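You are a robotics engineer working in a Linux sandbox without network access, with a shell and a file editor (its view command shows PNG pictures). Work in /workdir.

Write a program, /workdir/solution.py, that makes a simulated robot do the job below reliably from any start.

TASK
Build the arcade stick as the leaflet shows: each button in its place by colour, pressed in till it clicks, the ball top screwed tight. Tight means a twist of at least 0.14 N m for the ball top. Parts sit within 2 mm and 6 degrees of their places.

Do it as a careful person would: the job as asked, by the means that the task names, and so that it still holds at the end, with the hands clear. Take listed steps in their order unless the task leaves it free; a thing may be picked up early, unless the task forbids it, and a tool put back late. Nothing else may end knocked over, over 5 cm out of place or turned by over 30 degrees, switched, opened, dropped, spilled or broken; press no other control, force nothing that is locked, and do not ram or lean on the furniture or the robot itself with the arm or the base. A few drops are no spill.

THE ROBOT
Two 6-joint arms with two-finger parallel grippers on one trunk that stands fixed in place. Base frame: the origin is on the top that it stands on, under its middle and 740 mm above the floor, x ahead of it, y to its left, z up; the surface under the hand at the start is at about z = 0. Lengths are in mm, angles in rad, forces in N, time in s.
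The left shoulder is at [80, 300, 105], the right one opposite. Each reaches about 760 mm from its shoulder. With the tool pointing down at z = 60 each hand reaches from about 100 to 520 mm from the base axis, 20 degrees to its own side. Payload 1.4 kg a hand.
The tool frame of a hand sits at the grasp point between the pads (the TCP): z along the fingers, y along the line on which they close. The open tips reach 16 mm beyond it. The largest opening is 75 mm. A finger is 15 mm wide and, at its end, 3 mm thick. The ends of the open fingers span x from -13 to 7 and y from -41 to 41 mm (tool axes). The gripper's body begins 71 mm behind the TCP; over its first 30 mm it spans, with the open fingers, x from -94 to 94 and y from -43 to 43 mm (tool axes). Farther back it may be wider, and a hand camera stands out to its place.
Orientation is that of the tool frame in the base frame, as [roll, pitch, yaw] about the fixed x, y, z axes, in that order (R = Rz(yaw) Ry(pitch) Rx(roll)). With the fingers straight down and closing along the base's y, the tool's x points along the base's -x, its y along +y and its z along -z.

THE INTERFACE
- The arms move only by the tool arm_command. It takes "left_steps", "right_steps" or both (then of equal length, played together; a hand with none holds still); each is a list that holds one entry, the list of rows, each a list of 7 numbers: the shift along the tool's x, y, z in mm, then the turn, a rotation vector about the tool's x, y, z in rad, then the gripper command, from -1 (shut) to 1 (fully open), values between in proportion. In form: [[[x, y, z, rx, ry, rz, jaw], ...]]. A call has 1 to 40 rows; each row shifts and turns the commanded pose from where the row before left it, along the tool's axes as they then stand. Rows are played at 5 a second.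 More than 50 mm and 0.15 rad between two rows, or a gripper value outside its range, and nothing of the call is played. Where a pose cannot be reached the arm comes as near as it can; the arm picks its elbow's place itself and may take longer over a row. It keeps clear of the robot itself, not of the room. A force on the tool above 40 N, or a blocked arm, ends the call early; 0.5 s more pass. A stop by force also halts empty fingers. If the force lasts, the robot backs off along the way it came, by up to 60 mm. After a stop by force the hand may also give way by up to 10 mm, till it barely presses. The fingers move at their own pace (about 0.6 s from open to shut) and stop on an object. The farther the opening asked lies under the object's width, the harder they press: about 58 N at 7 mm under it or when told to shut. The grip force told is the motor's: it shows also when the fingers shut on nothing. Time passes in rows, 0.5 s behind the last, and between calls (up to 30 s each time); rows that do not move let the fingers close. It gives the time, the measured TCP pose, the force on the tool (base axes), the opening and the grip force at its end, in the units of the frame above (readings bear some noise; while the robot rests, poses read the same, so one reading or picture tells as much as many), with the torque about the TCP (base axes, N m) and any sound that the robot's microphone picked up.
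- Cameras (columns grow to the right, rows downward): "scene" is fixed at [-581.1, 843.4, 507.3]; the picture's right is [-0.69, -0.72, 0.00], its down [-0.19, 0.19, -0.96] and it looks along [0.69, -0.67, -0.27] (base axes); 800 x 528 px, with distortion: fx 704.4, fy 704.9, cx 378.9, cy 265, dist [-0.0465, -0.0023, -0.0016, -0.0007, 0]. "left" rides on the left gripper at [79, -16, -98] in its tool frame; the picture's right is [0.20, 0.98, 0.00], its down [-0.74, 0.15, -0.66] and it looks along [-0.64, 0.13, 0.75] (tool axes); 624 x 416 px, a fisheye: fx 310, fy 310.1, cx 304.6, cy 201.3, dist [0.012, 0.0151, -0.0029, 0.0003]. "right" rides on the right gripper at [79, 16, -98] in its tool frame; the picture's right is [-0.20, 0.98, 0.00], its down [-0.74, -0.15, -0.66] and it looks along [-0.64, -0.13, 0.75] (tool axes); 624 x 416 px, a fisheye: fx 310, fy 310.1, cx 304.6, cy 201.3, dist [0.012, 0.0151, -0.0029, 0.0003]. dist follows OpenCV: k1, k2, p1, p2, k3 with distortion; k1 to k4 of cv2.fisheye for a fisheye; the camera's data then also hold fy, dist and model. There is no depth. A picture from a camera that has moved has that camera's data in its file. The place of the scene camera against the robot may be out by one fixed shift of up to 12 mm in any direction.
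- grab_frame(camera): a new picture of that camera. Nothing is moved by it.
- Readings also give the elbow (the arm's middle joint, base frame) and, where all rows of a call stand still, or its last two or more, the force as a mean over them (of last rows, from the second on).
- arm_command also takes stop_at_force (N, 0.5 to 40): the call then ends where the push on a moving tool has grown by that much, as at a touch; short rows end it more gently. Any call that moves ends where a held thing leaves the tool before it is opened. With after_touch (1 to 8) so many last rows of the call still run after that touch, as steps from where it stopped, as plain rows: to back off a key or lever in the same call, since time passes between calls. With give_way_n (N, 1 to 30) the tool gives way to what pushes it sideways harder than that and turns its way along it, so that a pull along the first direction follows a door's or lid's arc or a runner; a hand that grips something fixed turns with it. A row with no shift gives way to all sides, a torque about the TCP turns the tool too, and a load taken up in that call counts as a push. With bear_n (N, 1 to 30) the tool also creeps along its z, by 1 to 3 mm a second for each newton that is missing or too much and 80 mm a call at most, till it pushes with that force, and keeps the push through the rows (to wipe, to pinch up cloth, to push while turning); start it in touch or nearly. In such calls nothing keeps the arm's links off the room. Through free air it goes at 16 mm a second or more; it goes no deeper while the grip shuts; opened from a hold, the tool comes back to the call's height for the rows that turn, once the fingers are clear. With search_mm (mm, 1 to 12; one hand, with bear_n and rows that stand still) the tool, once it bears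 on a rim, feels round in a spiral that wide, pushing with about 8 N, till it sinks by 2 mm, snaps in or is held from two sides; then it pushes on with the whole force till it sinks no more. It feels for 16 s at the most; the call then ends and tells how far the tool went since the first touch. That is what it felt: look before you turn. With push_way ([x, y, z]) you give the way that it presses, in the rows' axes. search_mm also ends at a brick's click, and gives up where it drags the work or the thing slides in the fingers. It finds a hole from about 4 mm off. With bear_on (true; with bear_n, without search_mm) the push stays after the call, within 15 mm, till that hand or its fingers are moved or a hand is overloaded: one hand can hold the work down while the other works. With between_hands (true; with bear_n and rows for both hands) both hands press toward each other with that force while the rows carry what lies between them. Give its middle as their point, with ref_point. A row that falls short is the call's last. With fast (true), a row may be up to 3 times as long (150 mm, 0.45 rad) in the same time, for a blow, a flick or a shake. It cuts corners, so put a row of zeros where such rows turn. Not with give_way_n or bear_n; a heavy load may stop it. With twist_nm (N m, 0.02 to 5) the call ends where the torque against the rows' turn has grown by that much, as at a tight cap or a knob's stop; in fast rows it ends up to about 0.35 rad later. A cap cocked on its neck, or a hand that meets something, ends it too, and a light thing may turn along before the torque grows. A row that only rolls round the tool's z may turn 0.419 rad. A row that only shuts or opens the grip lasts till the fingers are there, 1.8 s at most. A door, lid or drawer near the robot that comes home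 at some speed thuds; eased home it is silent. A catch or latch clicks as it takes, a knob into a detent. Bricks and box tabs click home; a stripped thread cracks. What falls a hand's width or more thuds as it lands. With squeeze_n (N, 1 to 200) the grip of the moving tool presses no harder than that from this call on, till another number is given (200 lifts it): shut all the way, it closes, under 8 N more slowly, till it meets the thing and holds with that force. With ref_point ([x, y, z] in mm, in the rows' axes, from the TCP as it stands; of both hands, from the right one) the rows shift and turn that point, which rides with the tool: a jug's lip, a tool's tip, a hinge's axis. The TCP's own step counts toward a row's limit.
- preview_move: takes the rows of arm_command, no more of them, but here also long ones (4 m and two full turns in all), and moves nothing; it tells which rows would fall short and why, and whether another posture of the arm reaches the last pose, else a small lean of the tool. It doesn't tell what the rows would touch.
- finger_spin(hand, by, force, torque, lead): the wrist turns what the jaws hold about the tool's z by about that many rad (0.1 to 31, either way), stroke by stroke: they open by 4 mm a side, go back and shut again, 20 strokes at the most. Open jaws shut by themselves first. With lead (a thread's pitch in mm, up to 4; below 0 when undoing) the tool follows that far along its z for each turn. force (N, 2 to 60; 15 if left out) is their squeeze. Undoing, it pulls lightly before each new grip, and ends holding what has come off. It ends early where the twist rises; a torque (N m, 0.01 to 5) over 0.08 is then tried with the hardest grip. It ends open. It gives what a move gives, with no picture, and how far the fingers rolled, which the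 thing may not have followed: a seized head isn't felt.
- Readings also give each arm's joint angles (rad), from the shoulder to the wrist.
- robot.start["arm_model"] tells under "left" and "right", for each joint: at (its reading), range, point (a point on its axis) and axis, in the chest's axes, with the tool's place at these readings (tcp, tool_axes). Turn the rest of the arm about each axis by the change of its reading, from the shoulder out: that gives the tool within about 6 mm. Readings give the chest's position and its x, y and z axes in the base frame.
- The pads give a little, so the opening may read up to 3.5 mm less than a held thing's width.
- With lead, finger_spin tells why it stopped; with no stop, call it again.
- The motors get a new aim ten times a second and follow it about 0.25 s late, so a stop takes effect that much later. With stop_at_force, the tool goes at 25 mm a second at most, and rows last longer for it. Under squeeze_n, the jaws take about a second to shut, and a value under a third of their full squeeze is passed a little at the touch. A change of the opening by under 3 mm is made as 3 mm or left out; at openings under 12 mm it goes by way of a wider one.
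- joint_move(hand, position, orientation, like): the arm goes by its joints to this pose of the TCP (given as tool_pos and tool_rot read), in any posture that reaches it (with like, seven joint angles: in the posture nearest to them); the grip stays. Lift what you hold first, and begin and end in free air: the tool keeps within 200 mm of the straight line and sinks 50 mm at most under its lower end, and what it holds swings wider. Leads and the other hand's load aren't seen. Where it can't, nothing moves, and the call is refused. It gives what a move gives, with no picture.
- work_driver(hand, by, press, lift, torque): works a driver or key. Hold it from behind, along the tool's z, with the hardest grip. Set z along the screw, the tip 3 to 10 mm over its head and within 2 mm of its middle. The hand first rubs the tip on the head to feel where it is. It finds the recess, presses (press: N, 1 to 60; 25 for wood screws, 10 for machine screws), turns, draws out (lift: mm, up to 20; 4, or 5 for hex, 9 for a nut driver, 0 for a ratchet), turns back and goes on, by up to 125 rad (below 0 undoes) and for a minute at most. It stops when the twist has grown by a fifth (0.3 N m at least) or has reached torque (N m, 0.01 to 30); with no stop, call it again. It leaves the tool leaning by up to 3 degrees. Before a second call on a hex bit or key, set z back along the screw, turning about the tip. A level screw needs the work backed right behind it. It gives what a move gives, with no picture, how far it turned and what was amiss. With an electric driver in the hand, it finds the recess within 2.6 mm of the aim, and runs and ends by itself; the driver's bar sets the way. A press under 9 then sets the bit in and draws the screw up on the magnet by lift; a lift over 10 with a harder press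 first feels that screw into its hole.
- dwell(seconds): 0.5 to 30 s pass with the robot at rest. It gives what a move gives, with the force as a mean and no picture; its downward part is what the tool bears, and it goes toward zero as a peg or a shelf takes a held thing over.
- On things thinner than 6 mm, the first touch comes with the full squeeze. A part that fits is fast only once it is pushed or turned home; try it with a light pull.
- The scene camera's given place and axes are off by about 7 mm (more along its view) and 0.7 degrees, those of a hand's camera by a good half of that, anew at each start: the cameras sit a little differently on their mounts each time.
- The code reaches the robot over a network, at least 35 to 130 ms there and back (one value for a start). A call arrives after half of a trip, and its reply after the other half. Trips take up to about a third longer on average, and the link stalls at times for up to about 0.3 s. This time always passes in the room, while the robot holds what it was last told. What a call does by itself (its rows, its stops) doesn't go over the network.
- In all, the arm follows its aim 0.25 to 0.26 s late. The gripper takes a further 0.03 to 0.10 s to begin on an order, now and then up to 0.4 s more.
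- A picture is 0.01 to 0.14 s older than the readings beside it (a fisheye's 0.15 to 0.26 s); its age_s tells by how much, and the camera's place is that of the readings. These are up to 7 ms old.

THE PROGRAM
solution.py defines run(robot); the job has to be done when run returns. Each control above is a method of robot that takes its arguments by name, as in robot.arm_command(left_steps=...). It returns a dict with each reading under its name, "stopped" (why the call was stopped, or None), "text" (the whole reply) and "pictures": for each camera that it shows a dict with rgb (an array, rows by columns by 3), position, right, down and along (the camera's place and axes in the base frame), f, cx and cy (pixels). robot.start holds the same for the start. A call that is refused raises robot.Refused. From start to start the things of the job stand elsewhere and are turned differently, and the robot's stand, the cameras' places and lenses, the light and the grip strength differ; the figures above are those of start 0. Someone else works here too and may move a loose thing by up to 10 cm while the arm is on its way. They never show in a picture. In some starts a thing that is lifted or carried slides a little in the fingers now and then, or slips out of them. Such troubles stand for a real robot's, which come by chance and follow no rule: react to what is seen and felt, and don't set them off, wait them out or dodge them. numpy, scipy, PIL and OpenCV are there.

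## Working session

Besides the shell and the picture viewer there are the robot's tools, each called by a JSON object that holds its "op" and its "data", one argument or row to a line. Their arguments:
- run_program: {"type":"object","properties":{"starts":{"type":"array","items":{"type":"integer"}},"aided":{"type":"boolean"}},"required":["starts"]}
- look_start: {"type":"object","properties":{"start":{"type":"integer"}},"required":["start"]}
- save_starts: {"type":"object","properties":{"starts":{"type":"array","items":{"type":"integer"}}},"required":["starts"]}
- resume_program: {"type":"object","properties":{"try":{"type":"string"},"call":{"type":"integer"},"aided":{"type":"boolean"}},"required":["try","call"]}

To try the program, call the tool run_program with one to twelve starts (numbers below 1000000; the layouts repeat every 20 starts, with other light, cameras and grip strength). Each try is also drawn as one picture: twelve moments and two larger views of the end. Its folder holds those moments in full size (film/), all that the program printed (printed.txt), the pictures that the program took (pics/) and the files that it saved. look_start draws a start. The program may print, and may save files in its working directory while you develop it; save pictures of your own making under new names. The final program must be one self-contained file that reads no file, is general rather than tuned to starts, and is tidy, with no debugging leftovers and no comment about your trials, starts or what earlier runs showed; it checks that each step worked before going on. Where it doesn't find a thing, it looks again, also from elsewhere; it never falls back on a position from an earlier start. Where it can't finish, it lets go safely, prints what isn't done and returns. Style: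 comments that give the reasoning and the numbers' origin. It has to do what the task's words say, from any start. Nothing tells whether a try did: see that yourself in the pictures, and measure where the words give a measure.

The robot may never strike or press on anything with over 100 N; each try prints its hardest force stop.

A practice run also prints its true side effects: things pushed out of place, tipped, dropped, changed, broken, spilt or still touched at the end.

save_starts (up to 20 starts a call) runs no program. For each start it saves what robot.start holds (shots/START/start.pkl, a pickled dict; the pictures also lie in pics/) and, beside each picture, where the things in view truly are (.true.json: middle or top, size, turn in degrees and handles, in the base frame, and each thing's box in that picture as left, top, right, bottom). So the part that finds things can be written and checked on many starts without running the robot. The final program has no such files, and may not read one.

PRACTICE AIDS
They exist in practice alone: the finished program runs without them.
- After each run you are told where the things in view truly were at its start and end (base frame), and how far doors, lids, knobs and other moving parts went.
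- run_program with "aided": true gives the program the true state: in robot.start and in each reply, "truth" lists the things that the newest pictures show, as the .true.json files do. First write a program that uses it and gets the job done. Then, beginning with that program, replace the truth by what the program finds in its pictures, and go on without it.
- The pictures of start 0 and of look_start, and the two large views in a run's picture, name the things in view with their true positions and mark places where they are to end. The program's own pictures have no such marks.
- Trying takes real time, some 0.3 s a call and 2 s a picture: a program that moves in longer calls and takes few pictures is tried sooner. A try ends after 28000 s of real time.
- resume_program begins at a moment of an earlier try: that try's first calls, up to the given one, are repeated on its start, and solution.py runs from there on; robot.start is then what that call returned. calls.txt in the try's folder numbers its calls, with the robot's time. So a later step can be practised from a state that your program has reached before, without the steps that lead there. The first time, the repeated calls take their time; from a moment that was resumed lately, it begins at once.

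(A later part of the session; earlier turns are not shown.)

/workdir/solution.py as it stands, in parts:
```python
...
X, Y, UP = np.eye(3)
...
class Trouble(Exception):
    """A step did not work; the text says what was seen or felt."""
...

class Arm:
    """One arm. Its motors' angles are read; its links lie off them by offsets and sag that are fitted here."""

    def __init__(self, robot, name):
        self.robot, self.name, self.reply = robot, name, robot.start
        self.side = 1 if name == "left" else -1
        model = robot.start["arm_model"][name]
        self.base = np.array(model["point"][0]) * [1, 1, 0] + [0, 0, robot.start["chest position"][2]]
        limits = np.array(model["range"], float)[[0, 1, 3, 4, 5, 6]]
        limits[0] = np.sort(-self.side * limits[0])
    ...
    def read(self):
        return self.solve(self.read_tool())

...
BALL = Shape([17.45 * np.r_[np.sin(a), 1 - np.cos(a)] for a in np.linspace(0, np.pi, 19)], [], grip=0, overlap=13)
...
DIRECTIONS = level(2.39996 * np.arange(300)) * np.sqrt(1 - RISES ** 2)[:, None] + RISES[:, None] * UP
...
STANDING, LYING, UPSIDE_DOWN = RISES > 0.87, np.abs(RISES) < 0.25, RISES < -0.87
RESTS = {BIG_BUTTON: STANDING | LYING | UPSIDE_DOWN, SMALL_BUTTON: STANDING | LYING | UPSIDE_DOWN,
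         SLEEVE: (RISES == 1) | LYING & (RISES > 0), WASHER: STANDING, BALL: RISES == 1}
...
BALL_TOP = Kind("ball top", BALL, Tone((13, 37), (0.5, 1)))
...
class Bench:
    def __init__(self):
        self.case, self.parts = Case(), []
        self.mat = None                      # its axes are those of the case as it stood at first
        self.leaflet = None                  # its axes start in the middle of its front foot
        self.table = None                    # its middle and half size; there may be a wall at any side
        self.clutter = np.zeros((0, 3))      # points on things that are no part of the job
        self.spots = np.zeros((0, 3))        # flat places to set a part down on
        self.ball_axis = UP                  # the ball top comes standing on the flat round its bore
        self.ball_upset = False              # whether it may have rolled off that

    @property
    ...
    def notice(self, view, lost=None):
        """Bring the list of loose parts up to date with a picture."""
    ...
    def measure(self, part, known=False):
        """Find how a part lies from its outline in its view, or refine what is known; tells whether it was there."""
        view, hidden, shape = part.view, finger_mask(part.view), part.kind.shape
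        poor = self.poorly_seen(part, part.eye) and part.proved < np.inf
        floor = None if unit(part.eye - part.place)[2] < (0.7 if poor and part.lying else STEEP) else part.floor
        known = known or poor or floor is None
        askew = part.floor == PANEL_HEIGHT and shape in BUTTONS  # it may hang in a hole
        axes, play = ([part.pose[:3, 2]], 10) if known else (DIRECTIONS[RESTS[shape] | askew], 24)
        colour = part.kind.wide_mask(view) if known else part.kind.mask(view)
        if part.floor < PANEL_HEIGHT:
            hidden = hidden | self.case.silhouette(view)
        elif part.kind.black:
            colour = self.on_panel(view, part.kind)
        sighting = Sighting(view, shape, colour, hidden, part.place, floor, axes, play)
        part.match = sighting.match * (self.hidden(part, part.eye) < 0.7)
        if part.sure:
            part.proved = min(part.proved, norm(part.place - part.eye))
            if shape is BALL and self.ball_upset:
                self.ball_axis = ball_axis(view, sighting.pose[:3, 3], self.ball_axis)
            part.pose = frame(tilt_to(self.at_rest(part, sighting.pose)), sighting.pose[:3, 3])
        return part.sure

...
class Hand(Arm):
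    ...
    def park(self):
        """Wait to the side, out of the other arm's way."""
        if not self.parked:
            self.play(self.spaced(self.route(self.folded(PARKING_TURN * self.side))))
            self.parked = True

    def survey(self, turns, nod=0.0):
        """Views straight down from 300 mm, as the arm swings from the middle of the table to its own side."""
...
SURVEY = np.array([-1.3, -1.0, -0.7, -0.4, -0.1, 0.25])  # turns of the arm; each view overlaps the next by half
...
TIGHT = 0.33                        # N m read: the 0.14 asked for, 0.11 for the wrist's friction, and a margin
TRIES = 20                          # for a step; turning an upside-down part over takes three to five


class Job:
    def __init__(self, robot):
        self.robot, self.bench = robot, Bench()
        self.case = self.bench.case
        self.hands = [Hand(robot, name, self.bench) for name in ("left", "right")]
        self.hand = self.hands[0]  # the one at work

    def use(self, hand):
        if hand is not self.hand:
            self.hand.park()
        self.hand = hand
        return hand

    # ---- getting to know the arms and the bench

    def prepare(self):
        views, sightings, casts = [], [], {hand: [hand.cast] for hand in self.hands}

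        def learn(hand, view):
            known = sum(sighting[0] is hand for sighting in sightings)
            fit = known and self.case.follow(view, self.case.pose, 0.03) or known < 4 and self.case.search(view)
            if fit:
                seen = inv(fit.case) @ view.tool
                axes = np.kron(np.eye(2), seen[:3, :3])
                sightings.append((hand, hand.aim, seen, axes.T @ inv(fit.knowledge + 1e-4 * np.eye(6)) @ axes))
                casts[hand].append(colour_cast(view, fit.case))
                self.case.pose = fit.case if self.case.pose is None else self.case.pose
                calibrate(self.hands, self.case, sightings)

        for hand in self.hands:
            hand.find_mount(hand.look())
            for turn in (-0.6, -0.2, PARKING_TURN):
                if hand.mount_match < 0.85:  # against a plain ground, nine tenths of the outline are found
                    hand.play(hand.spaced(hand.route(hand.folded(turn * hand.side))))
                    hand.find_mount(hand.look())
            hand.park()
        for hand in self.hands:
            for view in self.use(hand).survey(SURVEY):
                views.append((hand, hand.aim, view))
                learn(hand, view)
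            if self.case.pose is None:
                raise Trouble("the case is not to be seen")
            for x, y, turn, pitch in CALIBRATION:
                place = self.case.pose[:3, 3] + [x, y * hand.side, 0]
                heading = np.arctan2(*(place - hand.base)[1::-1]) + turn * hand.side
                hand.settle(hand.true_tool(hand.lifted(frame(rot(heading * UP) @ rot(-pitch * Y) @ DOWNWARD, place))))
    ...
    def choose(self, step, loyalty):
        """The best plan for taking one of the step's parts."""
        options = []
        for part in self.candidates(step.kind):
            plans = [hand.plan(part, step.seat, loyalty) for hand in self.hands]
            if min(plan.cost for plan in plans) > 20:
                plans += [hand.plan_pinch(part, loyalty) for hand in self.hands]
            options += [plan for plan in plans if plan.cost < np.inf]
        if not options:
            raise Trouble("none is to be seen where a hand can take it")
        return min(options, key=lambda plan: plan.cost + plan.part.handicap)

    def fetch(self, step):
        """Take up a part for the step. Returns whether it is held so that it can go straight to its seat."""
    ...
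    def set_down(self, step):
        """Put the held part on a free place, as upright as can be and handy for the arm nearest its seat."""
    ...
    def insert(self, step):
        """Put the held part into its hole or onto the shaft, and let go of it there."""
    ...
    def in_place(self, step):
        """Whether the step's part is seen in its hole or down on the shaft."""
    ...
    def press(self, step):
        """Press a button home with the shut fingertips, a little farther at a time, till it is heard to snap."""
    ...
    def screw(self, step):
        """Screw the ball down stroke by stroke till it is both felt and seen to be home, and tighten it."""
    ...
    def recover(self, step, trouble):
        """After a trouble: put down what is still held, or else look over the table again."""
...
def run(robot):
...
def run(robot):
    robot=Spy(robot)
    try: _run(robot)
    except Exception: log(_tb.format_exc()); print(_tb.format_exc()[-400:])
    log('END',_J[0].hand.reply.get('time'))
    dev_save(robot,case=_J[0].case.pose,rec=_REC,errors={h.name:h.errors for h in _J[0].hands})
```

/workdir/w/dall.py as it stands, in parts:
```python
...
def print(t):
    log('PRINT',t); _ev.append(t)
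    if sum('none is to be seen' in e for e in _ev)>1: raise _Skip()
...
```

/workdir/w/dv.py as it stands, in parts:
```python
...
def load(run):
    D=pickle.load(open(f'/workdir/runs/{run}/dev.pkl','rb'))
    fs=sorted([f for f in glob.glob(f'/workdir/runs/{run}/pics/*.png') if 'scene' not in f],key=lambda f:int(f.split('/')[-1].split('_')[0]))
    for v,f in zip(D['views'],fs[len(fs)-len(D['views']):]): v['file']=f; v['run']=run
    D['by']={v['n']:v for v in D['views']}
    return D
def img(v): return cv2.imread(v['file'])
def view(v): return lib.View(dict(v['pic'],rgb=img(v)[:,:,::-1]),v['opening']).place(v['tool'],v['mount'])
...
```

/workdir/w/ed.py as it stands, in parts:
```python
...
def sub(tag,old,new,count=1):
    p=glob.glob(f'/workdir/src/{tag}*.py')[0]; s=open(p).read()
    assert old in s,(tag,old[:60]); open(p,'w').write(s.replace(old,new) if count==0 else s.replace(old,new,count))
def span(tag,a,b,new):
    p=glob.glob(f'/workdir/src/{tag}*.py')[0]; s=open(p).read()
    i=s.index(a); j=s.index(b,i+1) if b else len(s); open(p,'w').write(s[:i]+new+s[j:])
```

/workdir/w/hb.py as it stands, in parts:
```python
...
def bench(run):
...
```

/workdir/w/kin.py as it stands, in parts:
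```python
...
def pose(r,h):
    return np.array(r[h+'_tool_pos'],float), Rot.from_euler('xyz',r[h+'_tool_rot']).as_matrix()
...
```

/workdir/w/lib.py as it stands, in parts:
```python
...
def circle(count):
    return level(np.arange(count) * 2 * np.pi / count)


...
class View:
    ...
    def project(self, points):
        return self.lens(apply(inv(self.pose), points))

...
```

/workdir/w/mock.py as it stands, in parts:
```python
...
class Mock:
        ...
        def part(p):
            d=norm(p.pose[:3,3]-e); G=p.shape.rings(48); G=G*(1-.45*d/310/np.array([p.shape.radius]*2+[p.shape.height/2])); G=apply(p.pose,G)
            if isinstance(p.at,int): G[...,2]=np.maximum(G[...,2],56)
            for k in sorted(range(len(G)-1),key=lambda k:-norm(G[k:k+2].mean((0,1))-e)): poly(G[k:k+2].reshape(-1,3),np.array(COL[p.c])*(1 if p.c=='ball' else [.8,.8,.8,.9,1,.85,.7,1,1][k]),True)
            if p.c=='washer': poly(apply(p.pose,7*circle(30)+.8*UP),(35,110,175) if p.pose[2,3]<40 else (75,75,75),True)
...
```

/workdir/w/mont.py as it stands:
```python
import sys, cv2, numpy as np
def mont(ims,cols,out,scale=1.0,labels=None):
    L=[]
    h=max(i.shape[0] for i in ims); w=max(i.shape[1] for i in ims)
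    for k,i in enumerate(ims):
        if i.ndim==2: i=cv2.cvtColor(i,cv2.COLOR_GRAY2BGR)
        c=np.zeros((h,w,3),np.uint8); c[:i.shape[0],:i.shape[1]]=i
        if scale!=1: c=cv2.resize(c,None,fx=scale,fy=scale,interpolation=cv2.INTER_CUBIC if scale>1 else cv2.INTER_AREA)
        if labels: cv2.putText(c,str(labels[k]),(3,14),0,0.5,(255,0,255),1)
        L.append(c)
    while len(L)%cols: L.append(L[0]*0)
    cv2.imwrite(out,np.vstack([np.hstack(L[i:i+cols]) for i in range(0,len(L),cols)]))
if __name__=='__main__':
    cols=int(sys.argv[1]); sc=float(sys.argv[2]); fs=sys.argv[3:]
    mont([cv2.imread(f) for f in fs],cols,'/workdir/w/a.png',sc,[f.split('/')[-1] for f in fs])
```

```bash
cd /workdir; cat runs/026_start174/printed.txt | head -20; grep -n "jaws stand" runs/026_start174/dev.txt | head; ls runs/026_start174; cat w/trace.py
```

```text
shaft sleeve: the jaws stand at 1 mm
shaft sleeve: none is to be seen where a hand can take it
shaft sleeve: none is to be seen where a hand can take it
shaft sleeve: none is to be seen where a hand can take it
shaft sleeve: none is to be seen where a hand can take it
shaft sleeve: none is to be seen where a hand can take it
shaft sleeve: none is to be seen where a hand can take it
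shaft sleeve: none is to be seen where a hand can take it
shaft sleeve: none is to be seen where a hand can take it
shaft sleeve: none is to be seen where a hand can take it
shaft sleeve: none is to be seen where a hand can take it
shaft sleeve: none is to be seen where a hand can take it
shaft sleeve: none is to be seen where a hand can take it
shaft sleeve: none is to be seen where a hand can take it
shaft sleeve: none is to be seen where a hand can take it
shaft sleeve: none is to be seen where a hand can take it
shaft sleeve: none is to be seen where a hand can take it
shaft sleeve: none is to be seen where a hand can take it
shaft sleeve: none is to be seen where a hand can take it
shaft sleeve: none is to be seen where a hand can take it
180:[308 871s] TROUBLE in pick_up the jaws stand at 1 mm
calls.txt
dev.pkl
dev.txt
film
film.png
pics
printed.txt
solution.py
def _truth(robot,name,p):
    T=robot.truth or []
    for t in T:
        if 'case' in t['name']: robot.tcase=frame(rot(np.radians(t['yaw']+90)*UP),[t['centre'][0],t['centre'][1],56])
    c=robot.__dict__.get('tcase')
    L=[t for t in T if name in t['name']]
    if c is None or not L: return None,None
    t=min(L,key=lambda t:norm(apply(inv(c),t['centre'])-p))
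    return apply(inv(c),t['centre']),t
def _wrap(cls,name,after=None,before=None):
    f=getattr(cls,name)
    def g(self,*a,**k):
        if before: before(self,*a,**k)
        try: r=f(self,*a,**k)
        except Trouble as e:
            if not hasattr(e,'told'): e.told=1; log('TROUBLE in',name,e)
            raise
        if after: after(self,r,*a,**k)
        return r
    setattr(cls,name,g)
_J=[]; _REC=[]
def _r(v,n=1): return np.round(v,n).tolist()
def _hp(h,T):
    q=h.motors_for(T); return f"{h.name[0].upper()} {_r(T[:3,3],0)} pitch {np.arcsin(-T[2,0]):.2f} roll {np.arcsin(T[2,1]):.2f} j6 {q[5]:.1f} slack {h.slack(q):.2f}"
def _ax(T): a=unit(np.r_[-T[:2,0],0]); return np.array([a,np.cross(UP,a),UP])
_wrap(Job,'__init__',lambda s,r,*a:_J.append(s))
def _prep(s,r):
    log('case',_r(s.case.pose[:3,3]),'leaflet',_r(apply(inv(s.case.pose),s.bench.leaflet[:3,3])),_r(np.degrees(s.bench.leaflet[1,0])),'true',_truth(s.robot,'leaflet',UP)[0],'clutter',len(s.bench.clutter),'spots',len(s.bench.spots))
    for h in s.hands: log(h.name,_r(h.errors[:12]*1000,0),_r(h.errors[12:15]),_r(h.errors[15:17]*1000,0))
    log('parts',len(s.bench.parts),[(p.kind.name[:6],*_r(p.place[:2],0)) for p in s.bench.parts])
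_wrap(Job,'prepare',_prep)
def _do(s,step): s.robot.tag=(step.kind.name,step.hole); log('=====',step.kind.name,step.hole,'t',s.hand.reply.get('time'))
_wrap(Job,'do',before=_do)
_Sinit=Sighting.__init__
def _S2(s,*a,**k): _Sinit(s,*a,**k); Sighting.last=s
Sighting.__init__=_S2
def _meas(s,r,part,*a,**k):
    v=part.view; C=s.case.pose; p=apply(inv(C),part.place); rb=_J[0].robot; keep=rb.truth
    rec=[x for x in _VIEWS if x['n']==v.n][0]; rb.truth=rec['truth']; t,T=_truth(rb,part.kind.name,p); rb.truth=keep; g=Sighting.last
    _REC.append(dict(what='measure',n=v.n,kind=part.kind.name,pose=part.pose,raw=g.pose,floor=part.floor,case=C,tool=v.tool,true=t,tilt=T and T['tilt'],sure=r))
    if r or 'notice' not in [f.name for f in _tb.extract_stack()]: log(f' meas {part.kind.name[:5]} v{v.n} d{norm(part.place-v.pose[:3,3]):.0f}',r,f'{g.match:.2f}',_r(part.place,0),f'tilt {np.degrees(angle_between(g.pose[:3,2],UP)):.0f}/{T and T["tilt"]}','err',t is not None and _r(_ax(v.tool)@(p-t)))
_wrap(Bench,'measure',_meas)
_wrap(Hand,'travel',before=lambda s,T:log(' travel',_hp(s,T)))
_wrap(Hand,'pick_up',lambda s,r,k,p:log(' grip',s.opening,'moved',_r(step_between(gripped(p),s.held)[:3]),round(outline_fit.last.share,2),_r(s.held[:3,3]),_r(s.held[:3,2],2),'F',_r(s.reading('wrist_force'))))
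_wrap(Job,'fetch',lambda s,r,*a:r or log(' NOT DIRECT'))
_wrap(Job,'in_place',lambda s,r,step:log(' in_place',r,_truth(s.robot,step.kind.name,step.seat)[0]))
_wrap(Job,'press',lambda s,r,step:log(' pressed'))
for _n in ('set_down','insert','screw','recover'): _wrap(Job,_n,before=lambda s,*a,_n=_n:log(' ',_n))
_wrap(Job,'search',before=lambda s,*a:log(' SEARCH'))
_of=outline_fit
def outline_fit(*a,**k):
    f=_of(*a,**k); outline_fit.last=f; return f
def _loc(s,r):
    C,P=r; t,T=_truth(s.robot,s.kind.name,P[:3,3]); f=outline_fit.last; B=_ax(inv(C)@s.tool)
    seat=min([x.seat for x in STEPS],key=lambda x:norm((x-P[:3,3])[:2]))
    _REC.append(dict(what='locate',n=_VIEWS[-1]['n'],kind=s.kind.name,taken=s.taken,held=s.held,case=C,part=P,true=t,tilt=T and T['tilt'],filled=set(s.bench.case.filled)))
    log(f'  loc {f.share:.2f} foot',_r(B@(apply(P,s.kind.shape.foot)-seat)),'slid',_r(step_between(s.taken,s.held)[:3]),f'tilt {np.degrees(angle_between(P[:3,2],UP)):.0f}/{T and T["tilt"]}','err',t is not None and _r(B@(P[:3,3]-t)),'Fz',s.reading('wrist_force')[2])
_wrap(Hand,'locate',_loc)
_TW=[]
_wrap(Hand,'slide',lambda s,r,*a:'work_over' in [f.name for f in _tb.extract_stack()] and log('  wo',round(s.push,1),*(lambda t,T:(t,T and T['tilt']))(*_truth(s.robot,'washer',SHAFT))))
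def _snd(s,r,*a,**k):
    st=[f.name for f in _tb.extract_stack()]
    if 'twist_nm' in k or 'tighten' in st and 'wind_back' not in st:
        T=_truth(s.robot,'ball',SHAFT)[1]; _TW.append(f'{s.reading("moment")[2]*100:.0f}'+'!'*bool(r)+(f'@{T.get("yaw",0):.0f}' if T and (r or 'tighten' in st) else ''))
_wrap(Arm,'send',_snd)
def _tw(): t=' '.join(_TW); _TW.clear(); return t
_wrap(Job,'ball_height',lambda s,r,*a:log('  ball',r and round(r,1),round(outline_fit.last.share,2),_truth(s.robot,'ball',SHAFT)[0],'Mz',_tw()))
_wrap(Job,'screw',lambda s,r,*a:log('  tight',_tw()))
_run=run
def run(robot):
    robot=Spy(robot)
    try: _run(robot)
    except Exception: log(_tb.format_exc()); print(_tb.format_exc()[-400:])
    log('END',_J[0].hand.reply.get('time'))
    dev_save(robot,case=_J[0].case.pose,rec=_REC,errors={h.name:h.errors for h in _J[0].hands})
```

```bash
cd /workdir; sed -n 1,5p runs/026_start174/dev.txt | cut -c1-400; sed -n 165,200p runs/026_start174/dev.txt | cut -c1-200; sed -n 296,315p runs/026_start174/calls.txt | cut -c1-200; cat w/pc.py
```

```text
[61 181s]  meas dust  v6 d365 True 1.64 [189.0, 202.0, 12.0] tilt 0/0 err [0.9, -0.3, -0.2]
[61 182s]  meas shaft v8 d393 True 1.55 [141.0, 230.0, 6.0] tilt 83/90 err [0.4, 2.2, 0.3]
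[61 183s]  meas white v12 d334 True 2.00 [343.0, 297.0, 21.0] tilt 176/0 err [1.3, 0.2, 0.8]
[61 185s]  meas white v41 d349 True 1.99 [424.0, -319.0, 20.0] tilt 20/0 err [0.2, -3.6, 0.2]
[61 186s] case [292.6, -18.8, 56.0] leaflet [187.2, 15.7, -56.0] 1.0 true None clutter 52 spots 310
[284 811s]  meas teal  v284 d137 True 1.23 [437.0, 190.0, 19.0] tilt 17/15 err [-4.0, -1.0, 0.5]
[287 818s]  grip 31.6 moved [4.5, -0.1, -0.0] 0.75 [0.9, -0.1, 17.2] [-0.64, -0.0, -0.77] F [0.0, -0.8, -0.9]
[287 818s]   insert
[287 818s]  travel L [255.0, -117.0, 96.0] pitch 0.69 roll -0.00 j6 0.1 slack 1.12
[289 827s]   loc 0.41 foot [0.3, 0.7, 11.5] slid [-0.0, -0.0, 0.3] tilt 0/2 err [0.7, -0.7, -0.4] Fz -0.1
[291 832s]   loc 0.44 foot [-0.6, 0.2, 4.8] slid [-0.0, 0.0, 0.3] tilt 0/2 err [0.2, -0.3, -0.0] Fz 0.6
[295 840s]  travel L [257.0, -119.0, 94.0] pitch 0.30 roll 0.00 j6 0.1 slack 0.43
[297 845s]  in_place True [ -31. -107.   -7.]
[297 845s]  travel L [257.0, -120.0, 87.0] pitch 0.30 roll 0.00 j6 0.1 slack 0.46
[300 852s]    > arm_command {} [262.5, -125.4, 87.4] F [0.3, -0.7, 12.0] M [0.08, 0.07, 0.02] w 0.0 41.2 ['heard: snap'] 
[301 853s]  pressed
[301 853s] ===== shaft sleeve None t 467.9
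[301 853s]  travel L [143.0, 229.0, 48.0] pitch 0.04 roll 0.00 j6 0.6 slack 0.42
[303 861s]  meas shaft v303 d160 True 1.79 [139.0, 232.0, 6.0] tilt 89/90 err [0.0, 0.6, -0.1]
[305 865s]  meas shaft v305 d134 False 0.14 [139.0, 232.0, 6.0] tilt 90/90 err [76.7, -52.9, -0.1]
[308 871s] TROUBLE in pick_up the jaws stand at 1 mm
[308 871s]   recover
[321 898s]  SEARCH
[361 978s]  meas dust  v361 d320 True 1.57 [189.0, 203.0, 12.0] tilt 0/0 err [0.7, -0.7, 0.2]
[396 1041s] TROUBLE in fetch none is to be seen where a hand can take it
[396 1041s]   recover
[408 1063s]  SEARCH
[423 1091s]  meas shaft v423 d347 True 1.23 [283.0, -102.0, 62.0] tilt 86/90 err [-15.5, 439.4, 56.2]
[434 1109s]  travel R [279.0, -107.0, 136.0] pitch 0.30 roll 0.00 j6 0.1 slack 0.50
[436 1113s]  meas shaft v436 d180 False 0.40 [283.0, -102.0, 62.0] tilt 76/90 err [-101.3, -427.8, 56.2]
[436 1113s]  SEARCH
[512 1214s] TROUBLE in fetch none is to be seen where a hand can take it
[512 1214s]   recover
[524 1229s]  SEARCH
[599 1425s] TROUBLE in fetch none is to be seen where a hand can take it
[599 1425s]   recover
[611 1455s]  SEARCH
[686 1558s] TROUBLE in fetch none is to be seen where a hand can take it
[686 1558s]   recover
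[698 1572s]  SEARCH
[773 1659s] TROUBLE in fetch none is to be seen where a hand can take it
296 462.7 s arm_command
297 462.7 s grab_frame
298 464.9 s arm_command
299 464.9 s grab_frame
300 466.8 s arm_command
301 467.9 s arm_command
302 473.4 s arm_command
303 473.4 s grab_frame
304 475.5 s arm_command
305 475.6 s grab_frame
306 478.0 s arm_command
307 479.4 s arm_command
308 480.9 s arm_command
309 484.9 s arm_command
310 488.7 s arm_command
311 488.8 s grab_frame
312 491.0 s arm_command
313 491.1 s grab_frame
314 492.8 s arm_command
315 492.9 s grab_frame
"""pc.py run:n:x,y,z ... : crops round a place"""
import sys; from dv import *; from lib import *
ims=[]; C={}
for a in sys.argv[1:]:
    run,n,p=a.split(':'); D=C.setdefault(run,None) or load(run); C[run]=D; v=D['by'][int(n)]; V=view(v); im=img(v)
    uv=V.project(np.array([[float(x) for x in p.split(',')]]))[0]; c=crop(im,uv,80,2)
    for r in D['rec']:
        if r['what']=='measure' and r['n']==int(n):
            kind=[k for k in KINDS if k.name==r['kind']][0]; draw(c,V,kind.shape,inv(V.pose)@r['raw'],uv,80,2)
    cv2.putText(c,run[-3:]+':'+n,(5,312),0,.5,(255,255,255)); ims.append(c)
while len(ims)%4: ims.append(0*ims[0])
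cv2.imwrite('o.png',np.vstack([np.hstack(ims[i:i+4]) for i in range(0,len(ims),4)]))
```

```bash
cd /workdir/w; cat dv.py | head -60; cat > /tmp/a.py <<'E'
from dv import *
D=load('026_start174')
last=None
for n in sorted(D['by']):
    v=D['by'][n]
    for t in v['truth'] or []:
        if 'sleeve' in t['name']:
            s=(np.round(t['centre']).tolist())
            if n>295 and n<460: print(n,v.get('cam'),s,t['tilt'],t.get('yaw'))
E
PYTHONPATH=. python3 /tmp/a.py | head -40
```

```text
import pickle,cv2,numpy as np,glob
from mont import mont
import lib
np.set_printoptions(precision=2,suppress=True,linewidth=200)
def load(run):
    D=pickle.load(open(f'/workdir/runs/{run}/dev.pkl','rb'))
    fs=sorted([f for f in glob.glob(f'/workdir/runs/{run}/pics/*.png') if 'scene' not in f],key=lambda f:int(f.split('/')[-1].split('_')[0]))
    for v,f in zip(D['views'],fs[len(fs)-len(D['views']):]): v['file']=f; v['run']=run
    D['by']={v['n']:v for v in D['views']}
    return D
def img(v): return cv2.imread(v['file'])
def view(v): return lib.View(dict(v['pic'],rgb=img(v)[:,:,::-1]),v['opening']).place(v['tool'],v['mount'])
def crop(im,uv,r,s):
    c=cv2.getRectSubPix(im,(2*r,2*r),(float(round(uv[0]))-.5,float(round(uv[1]))-.5)); return cv2.resize(c,None,fx=s,fy=s,interpolation=cv2.INTER_CUBIC)
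def draw(im,V,shape,pose,c0,r,s,col=(0,255,0)):
    pts=shape.contour(lib.inv(pose)[:3,3])[0]; uv=V.lens(lib.apply(pose,pts))
    for q in (uv-np.round(c0)+r+.5)*s-.5: cv2.circle(im,(int(round(q[0])),int(round(q[1]))),1 if s>2 else 0,col,-1)Traceback (most recent call last):
  File "/tmp/a.py", line 1, in <module>
    from dv import *
  File "/workdir/w/dv.py", line 1, in <module>
    import pickle,cv2,numpy as np,glob
ModuleNotFoundError: No module named 'cv2'
```

```bash
cd /workdir/w; cat > a_.py <<'E'
from dv import *
D=load('026_start174')
ims=[]
for n in (303,305,319,321,346,373):
    v=D['by'][n]; V=view(v); im=img(v)
    uv=V.project(np.array([[60,276,6.]]))[0]; print(n,uv,V.pose[:3,3])
    cv2.circle(im,tuple(int(x) for x in uv),14,(0,0,255),1); cv2.putText(im,str(n),(5,20),0,.6,(255,255,255)); ims.append(im)
cv2.imwrite('o.png',np.vstack([np.hstack(ims[i:i+2]) for i in (0,2,4)]))
E
python3 a_.py
```

```text
303 [471.45  22.22] [ 64.8  199.01 143.51]
305 [501.63  47.38] [ 67.89 199.26 113.79]
319 [-15.33 146.66] [328.14 402.02 354.09]
321 [-19.5  141.34] [276.2  485.51 354.78]
346 [639.24 394.09] [ 277.54 -483.87  361.44]
373 [-47.   129.32] [256.96  68.93 380.63]
```

View /workdir/w/o.png

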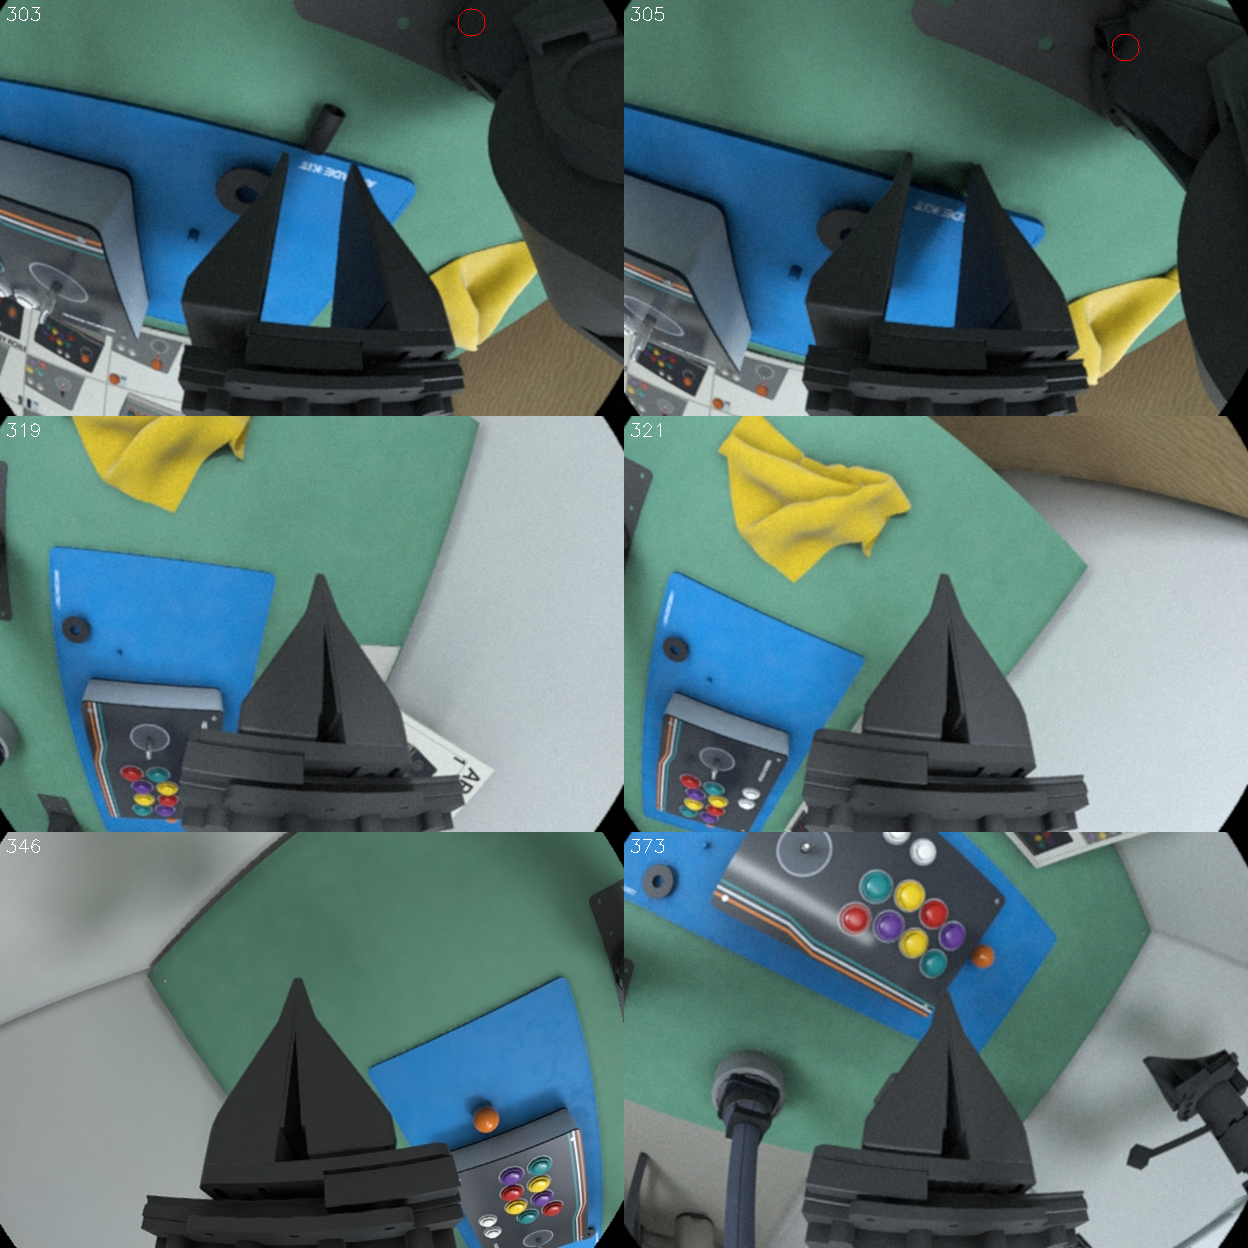

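```bash
cd /workdir; for r in 175 178; do grep -B4 -m1 "TROUBLE" runs/026_start$r/dev.txt | cut -c1-160; echo; done; grep -B14 -A14 -m1 "in_place False" runs/026_start186/dev.txt | cut -c1-170; grep -h END runs/026*/dev.txt
```

```text
[110 338s]  travel L [312.0, 274.0, 68.0] pitch 0.20 roll 0.00 j6 -0.1 slack 0.63
[112 346s]  meas shaft v112 d141 True 1.72 [273.0, 274.0, 16.0] tilt 1/0 err [-0.2, 0.6, -0.8]
[112 346s]  meas teal  v112 d158 True 1.45 [314.0, 272.0, 20.0] tilt 6/0 err [-0.2, 0.4, 0.1]
[114 354s]  meas teal  v114 d135 False 0.07 [314.0, 272.0, 20.0] tilt 3/0 err [-62.9, -16.7, 0.1]
[115 355s] TROUBLE in fetch it is not between the fingers

[218 655s]  meas red b v218 d142 True 1.11 [339.0, 293.0, 17.0] tilt 178/0 err [-0.8, 1.2, -3.0]
[218 655s]  travel L [332.0, 295.0, 54.0] pitch 0.77 roll 0.02 j6 -0.2 slack 0.46
[220 663s]  meas red b v220 d141 True 1.03 [339.0, 293.0, 17.0] tilt 172/0 err [-1.1, -0.3, -2.8]
[222 667s]  meas red b v222 d131 False 0.43 [339.0, 293.0, 17.0] tilt 173/0 err [-1.1, -0.3, -2.8]
[223 669s] TROUBLE in fetch it is not between the fingers

[61 196s] ===== white button 0 t 107.2
[61 197s]  travel R [552.0, -195.0, 63.0] pitch 0.50 roll 0.00 j6 0.1 slack 0.65
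[63 208s]  meas white v63 d162 True 1.71 [558.0, -196.0, 17.0] tilt 0/0 err [-0.2, -1.7, 0.7]
[63 208s]  travel R [552.0, -198.0, 64.0] pitch 0.50 roll 0.00 j6 0.1 slack 0.65
[65 214s]  meas white v65 d160 True 1.63 [558.0, -197.0, 17.0] tilt 0/0 err [0.4, -2.0, 0.9]
[67 219s]  meas white v67 d143 True 1.29 [557.0, -196.0, 17.0] tilt 0/0 err [-0.6, -1.2, 0.6]
[70 224s]  grip 25.4 moved [2.6, -0.2, -0.1] 0.59 [2.6, -0.2, 18.6] [-0.48, 0.0, -0.88] F [-0.8, 0.2, -1.4]
[70 224s]   insert
[70 225s]  travel R [413.0, 102.0, 101.0] pitch 0.50 roll 0.00 j6 -0.1 slack 0.21
[72 238s]   loc 0.27 foot [1.1, 0.4, 13.7] slid [-0.0, -0.1, 0.8] tilt 0/1 err [1.8, -0.3, -1.2] Fz 0.7
[74 244s]   loc 0.47 foot [-1.6, -0.1, 1.3] slid [-0.2, -0.2, 1.7] tilt 0/1 err [1.3, -0.2, -0.6] Fz 0.4
[76 249s]   loc 0.41 foot [1.0, -0.6, 5.9] slid [-0.1, -0.2, 1.0] tilt 0/1 err [1.7, 0.1, -0.9] Fz 1.0
[78 254s]   loc 0.41 foot [-0.1, 0.3, 4.6] slid [-0.1, -0.3, 1.0] tilt 0/1 err [2.1, -0.4, -1.2] Fz 1.9
[82 264s]  travel R [411.0, 100.0, 93.0] pitch 0.50 roll 0.00 j6 -0.1 slack 0.29
[84 268s]  in_place False [66. 22. -7.]
[84 268s]   recover
[87 278s]  meas white v87 d367 True 1.42 [407.0, 63.0, 70.0] tilt 38/0 err [-14.1, 42.4, 21.1]
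[89 283s]  meas white v89 d382 True 1.44 [413.0, 60.0, 68.0] tilt 41/0 err [-31.6, 34.3, 18.9]
[97 299s]  travel R [415.0, 96.0, 92.0] pitch 0.60 roll 0.00 j6 0.5 slack 0.44
[99 308s]  in_place True [66. 22. -7.]
[99 308s]  travel R [415.0, 97.0, 86.0] pitch 0.50 roll 0.00 j6 0.5 slack 0.22
[102 315s]    > arm_command {} [415.7, 94.8, 79.5] F [-0.1, -1.6, 11.1] M [-0.03, -0.04, 0.01] w 0.0 37.6 ['heard: snap'] 
[103 317s]  pressed
[103 317s] ===== white button 1 t 175.9
[104 322s]  travel L [407.0, 64.0, 142.0] pitch 0.30 roll 0.00 j6 0.1 slack 0.35
[106 330s]  meas white v106 d180 False 0.76 [413.0, 60.0, 68.0] tilt 57/0 err [19.6, -42.3, 19.9]
[106 330s]  travel L [401.0, 61.0, 117.0] pitch -0.15 roll 0.11 j6 -1.1 slack 0.15
[108 339s]  meas white v108 d164 False 0.95 [407.0, 63.0, 70.0] tilt 23/0 err [44.6, 2.3, 22.1]
[108 340s]  travel L [366.0, 341.0, 94.0] pitch 0.30 roll 0.00 j6 -0.1 slack 0.64
[546 1457s] END 933.7
[483 1309s] END 804.3
[519 1407s] END 868.0
[486 1338s] END 823.9
[2296 3593s] END 3225.4
[518 1486s] END 885.2
[541 1470s] END 964.0
[487 1360s] END 846.5
[538 1548s] END 946.8
[583 1549s] END 1006.4
[493 1370s] END 853.3
[521 1451s] END 899.5
```

```bash
cd /workdir/w; grep -n "meas red" ../runs/026_start178/dev.txt | cut -c1-150; python3 pc.py 026_start178:218:339,293,20 026_start178:220:339,293,20 026_start178:222:339,293,20 026_start186:84:420,103,62
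```

```text
83:[163 499s]  meas red b v63 d177 True 1.41 [427.0, -165.0, 20.0] tilt 1/0 err [-0.8, -0.9, 0.4]
84:[163 499s]  meas red b v93 d136 True 1.50 [343.0, 296.0, 21.0] tilt 152/0 err [2.6, 3.4, 0.5]
86:[165 507s]  meas red b v165 d164 True 1.53 [428.0, -165.0, 20.0] tilt 5/0 err [0.8, -0.8, 0.5]
87:[167 512s]  meas red b v167 d138 True 1.54 [427.0, -164.0, 20.0] tilt 0/0 err [-0.7, -0.4, 0.3]
119:[214 638s]  meas red b v214 d146 True 1.94 [339.0, 293.0, 31.0] tilt 169/0 err [-0.9, 0.3, 11.1]
121:[216 646s]  meas red b v216 d138 True 1.26 [338.0, 294.0, 18.0] tilt 172/0 err [-1.9, -1.8, -2.1]
123:[218 655s]  meas red b v218 d142 True 1.11 [339.0, 293.0, 17.0] tilt 178/0 err [-0.8, 1.2, -3.0]
125:[220 663s]  meas red b v220 d141 True 1.03 [339.0, 293.0, 17.0] tilt 172/0 err [-1.1, -0.3, -2.8]
126:[222 667s]  meas red b v222 d131 False 0.43 [339.0, 293.0, 17.0] tilt 173/0 err [-1.1, -0.3, -2.8]
129:[236 701s]  meas red b v234 d347 True 1.31 [340.0, 291.0, 20.0] tilt 1/0 err [1.5, -0.4, 0.1]
131:[238 708s]  meas red b v238 d166 True 1.48 [341.0, 293.0, 20.0] tilt 6/0 err [0.3, 0.2, 0.3]
133:[240 712s]  meas red b v240 d163 True 1.39 [341.0, 294.0, 20.0] tilt 14/0 err [0.7, 0.7, -0.1]
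134:[242 717s]  meas red b v242 d136 True 1.46 [339.0, 293.0, 21.0] tilt 0/0 err [-1.1, 0.6, 0.6]
```

```bash
cd /workdir/w; sed -n 115,128p ../runs/026_start178/dev.txt | cut -c1-150; python3 pc.py 026_start178:93:339,293,20 026_start178:214:339,293,20 026_start178:216:339,293,20 026_start178:218:339,293,20 026_start178:220:339,293,20 026_start178:222:339,293,20 026_start178:238:339,293,20 026_start186:84:420,103,62
```

```text
[210 625s]    > arm_command {} [351.9, -65.4, 84.4] F [-2.1, -1.0, 19.2] M [-0.08, 0.13, -0.04] w 0.0 40.9 ['heard: snap'] 
[211 627s]  pressed
[211 627s] ===== red button 6 t 335.1
[212 631s]  travel L [345.0, 301.0, 56.0] pitch -0.35 roll -0.10 j6 0.4 slack 0.18
[214 638s]  meas red b v214 d146 True 1.94 [339.0, 293.0, 31.0] tilt 169/0 err [-0.9, 0.3, 11.1]
[214 638s]  travel L [332.0, 295.0, 57.0] pitch 0.79 roll 0.19 j6 -1.0 slack 0.55
[216 646s]  meas red b v216 d138 True 1.26 [338.0, 294.0, 18.0] tilt 172/0 err [-1.9, -1.8, -2.1]
[216 647s]  travel L [331.0, 293.0, 56.0] pitch 0.79 roll -0.13 j6 0.7 slack 0.47
[218 655s]  meas red b v218 d142 True 1.11 [339.0, 293.0, 17.0] tilt 178/0 err [-0.8, 1.2, -3.0]
[218 655s]  travel L [332.0, 295.0, 54.0] pitch 0.77 roll 0.02 j6 -0.2 slack 0.46
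[220 663s]  meas red b v220 d141 True 1.03 [339.0, 293.0, 17.0] tilt 172/0 err [-1.1, -0.3, -2.8]
[222 667s]  meas red b v222 d131 False 0.43 [339.0, 293.0, 17.0] tilt 173/0 err [-1.1, -0.3, -2.8]
[223 669s] TROUBLE in fetch it is not between the fingers
[223 669s]   recover
```

View /workdir/w/o.png

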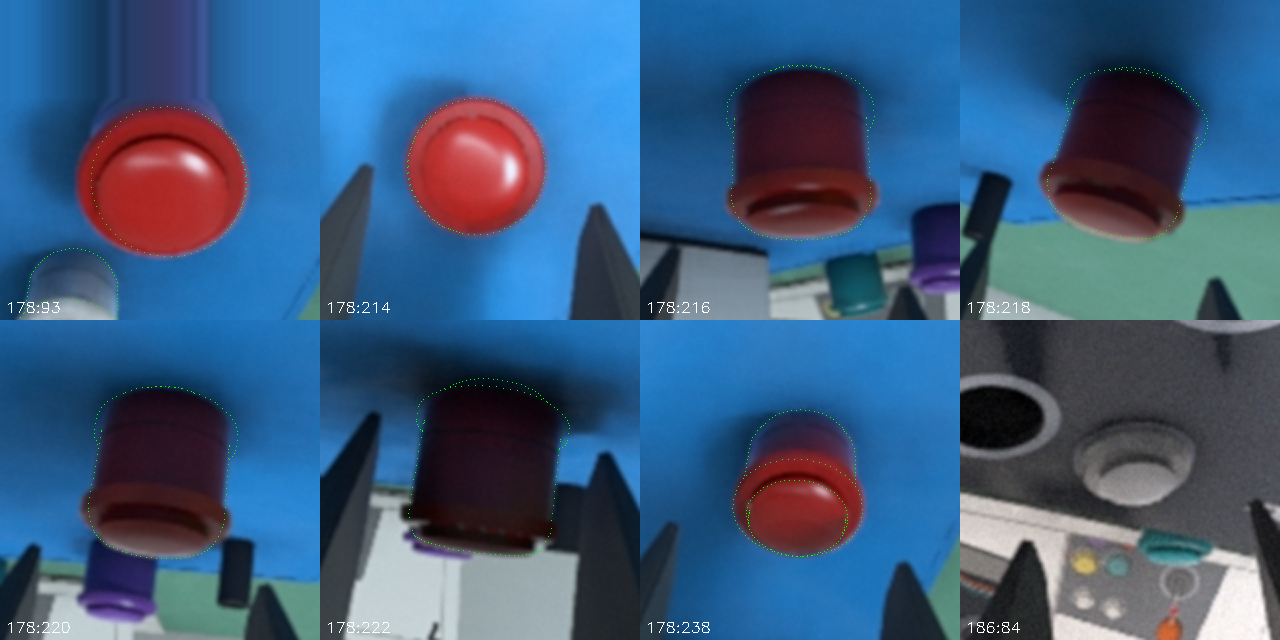

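```bash
cd /workdir/w; cat h5.py hb.py ed.py; cat ../build.py; cat m.sh
```

```text
"""replay of the unknown-axis measurements of buttons from close by: h5.py half"""
from dv import *; from lib import *; import lib,glob,os,sys
cv2.setNumThreads(1)
if not os.path.exists('/tmp/ms.pkl'):
    S=[]
    for d in sorted(glob.glob('../runs/02[34]_*')+glob.glob('../runs/018_*')):
        run=d.split('/')[-1]; D=load(run); seen=set()
        for r in D['rec']:
            if r['what']=='measure' and 'button' in r['kind'] and r['true'] is not None:
                v=D['by'][r['n']]; p=apply(r['case'],r['true']); e=(v['tool']@v['mount'])[:3,3]-p; key=(r['kind'],*np.round(p/10))
                if norm(p-r['pose'][:3,3])<14 and norm(e)<200 and unit(e)[2]>.56 and v['tool'][2,3]-p[2]>28 and key not in seen: seen.add(key); S.append((run,{k:x for k,x in v.items() if k!='truth'},r,p))
    pickle.dump(S,open('/tmp/ms.pkl','wb'))
S=pickle.load(open('/tmp/ms.pkl','rb')); bad=[]
for run,v,r,p in S[int(sys.argv[1])::int(sys.argv[2])]:
    kind=[k for k in KINDS if k.name==r['kind']][0]; B=Bench(); B.case.pose=B.mat=r['case']; V=view(v)
    P=Part(kind,V.on_level(V.project(p),r['floor']+16),r['floor'],V,0); B.measure(P); t=np.degrees(angle_between(P.pose[:3,2],UP))
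    if abs(t-r['tilt'])>4.5 or not P.sure: bad.append(f"{run[1:3]}/{run[9:]}:{r['n']} {kind.name[:3]} {t:.0f}/{r['tilt']} m{P.match:.2f} b{B.mat_edge(P.place)[0]:.0f}")
print(len(S),len(bad),' | '.join(bad))
"""bench rebuilt from a run's first survey views"""
from dv import *; from lib import *
def bench(run):
    D=load(run); B=Bench(); B.case.pose=D['case']; V=[]
    import types
    H={h:Hand(types.SimpleNamespace(start=D['start']),h,B) for h in('left','right')}
    for v in D['views']:
        h=H[v['h']]; h.errors=D['errors'][h.name]; h.mount=v['mount']
        if v['tag']=='prep' and 'survey' in v['where']: V.append(view(v).place(h.true_tool(v['motors']),h.mount))
    B.map_out(V); return D,B,H
import glob
def sub(tag,old,new,count=1):
    p=glob.glob(f'/workdir/src/{tag}*.py')[0]; s=open(p).read()
    assert old in s,(tag,old[:60]); open(p,'w').write(s.replace(old,new) if count==0 else s.replace(old,new,count))
def span(tag,a,b,new):
    p=glob.glob(f'/workdir/src/{tag}*.py')[0]; s=open(p).read()
    i=s.index(a); j=s.index(b,i+1) if b else len(s); open(p,'w').write(s[:i]+new+s[j:])
import glob,sys
src='\n\n'.join(open(f).read() for f in sorted(glob.glob('/workdir/src/[0-9]*.py')))
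open('/workdir/w/lib.py','w').write(src)
if len(sys.argv)>1:
    extra='' if sys.argv[1]=='final' else '\n\n'+open('/workdir/w/devhook.py').read()+''.join('\n\n'+open(f'/workdir/w/{a}.py').read() for a in sys.argv[1:])
    open('/workdir/solution.py','w').write(src+extra)
export OMP_NUM_THREADS=1 OPENBLAS_NUM_THREADS=1
cd /workdir/w; timeout 550 python3 mock.py "$@" 2>&1 | tail -${N:-8}
```

```bash
cd /workdir/w; cp -r ../src /tmp/src_026; cat > e_.py <<'E'
from ed import *
sub('60','''        self.ball_upset = False              # whether it may have rolled off that
''','''        self.upset = set()                   # the kinds of which a part may have been dropped or knocked over
''')
sub('60','''        axes, play = ([part.pose[:3, 2]], 10) if known else (DIRECTIONS[RESTS[shape] | askew], 24)
''','''        # From above, a button's two ends look much alike, so it is not taken to be upside down without a cause.
        rests = RESTS[shape] & (~UPSIDE_DOWN | (part.kind in self.upset)) | askew
        axes, play = ([part.pose[:3, 2]], 10) if known else (DIRECTIONS[rests], 24)
''')
sub('60','if shape is BALL and self.ball_upset:','if shape is BALL and BALL_TOP in self.upset:')
span('80','        hand = self.hand\n        if hand.loaded:\n            self.set_down(step)\n        else:','def run(robot):','''        hand = self.hand
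        self.bench.upset.add(step.kind)
        if hand.loaded:
            self.set_down(step)
        else:
            hand.kind = hand.held = None
            for view in hand.survey(SURVEY):
                self.bench.notice(view, step.kind)
        if step.kind is BALL_TOP and isinstance(trouble, Misfit):
            self.bench.ball_axis = -UP  # taking it to be upside down has it turned over, which shows its bore

    def do(self, step):
        """Fetch, fit and check the step's part. After a trouble it may be in its place already, so that is seen to first."""
        offered, trouble, searches = False, None, 0
        for _ in range(TRIES):
            try:
                if trouble:
                    self.recover(step, trouble)
                trouble = None
                if not (offered and self.in_place(step)):
                    offered = self.fetch(step)
                    if not offered:
                        self.set_down(step)
                        continue
                    self.insert(step)
                    if step.kind is not BALL_TOP and not self.in_place(step):
                        raise Trouble("it is not seen in its place")
                if step.hole is not None:
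                    self.case.filled.add(step.hole)
                    self.press(step)
                elif step.kind is BALL_TOP:
                    self.screw(step)
                return
            except (Trouble, self.robot.Refused) as caught:
                trouble, searches = caught, searches + isinstance(caught, Missing)
                if searches == SEARCHES:
                    raise
                print(f"{step.kind.name}: {trouble}; trying again")
        raise Trouble("too many tries")

    def finish(self, step):
        """Put down what is still held, and take the hands away from the work."""
        for _ in range(3):  # each time at another place
            with suppress(Trouble, self.robot.Refused):
                if self.hand.loaded:
                    self.set_down(step)
        with suppress(Trouble, self.robot.Refused):
            self.hand.park()


''')
sub('80','''three to five
''','''three to five
SEARCHES = 4                        # in vain, before a part is given up for lost
''')
sub('80','raise Trouble("none is to be seen where','raise Missing("none is to be seen where')
sub('30','''class Arm:
''','''class Missing(Trouble):
    """No part of the kind that is needed can be found and taken."""


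class Arm:
''')
E
python3 e_.py; cd ..; python3 build.py final; awk 'length>120{print FILENAME":"FNR": "length}' src/*.py; cat > /tmp/unused.py <<'E'
import ast,re,collections
s=open('/workdir/solution.py').read(); t=ast.parse(s)
names=collections.Counter(re.findall(r'[A-Za-z_]\w*',re.sub(r'""".*?"""|#.*?\n','',s,flags=re.S)))
for n in ast.walk(t):
    if isinstance(n,(ast.FunctionDef,ast.ClassDef)) and names[n.name]<2: print('def',n.name)
    if isinstance(n,ast.Name) and isinstance(n.ctx,ast.Store) and names[n.id]<2: print('name',n.id,n.lineno)
stores={n.attr for n in ast.walk(t) if isinstance(n,ast.Attribute) and isinstance(n.ctx,ast.Store)}
loads={n.attr for n in ast.walk(t) if isinstance(n,ast.Attribute) and isinstance(n.ctx,ast.Load)}
print('attrs',stores-loads)
for f in ast.walk(t):
    if isinstance(f,ast.FunctionDef):
        L={n.id for n in ast.walk(f) if isinstance(n,ast.Name) and isinstance(n.ctx,ast.Load)}
        S={n.id for n in ast.walk(f) if isinstance(n,ast.Name) and isinstance(n.ctx,ast.Store)}|{a.arg for a in f.args.args}
        u=S-L-{'_','self'}
        if u: print(f.name,u)
E
python3 /tmp/unused.py
```

```text
src/30_arm.py:153: 121
src/40_case.py:19: 122
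src/50_shapes.py:24: 123
src/60_bench.py:160: 121
src/60_bench.py:204: 125
src/60_bench.py:219: 121
src/60_bench.py:279: 121
src/70_hand.py:171: 122
src/70_hand.py:221: 126
src/70_hand.py:269: 122
src/80_job.py:299: 125
def run
attrs set()
```

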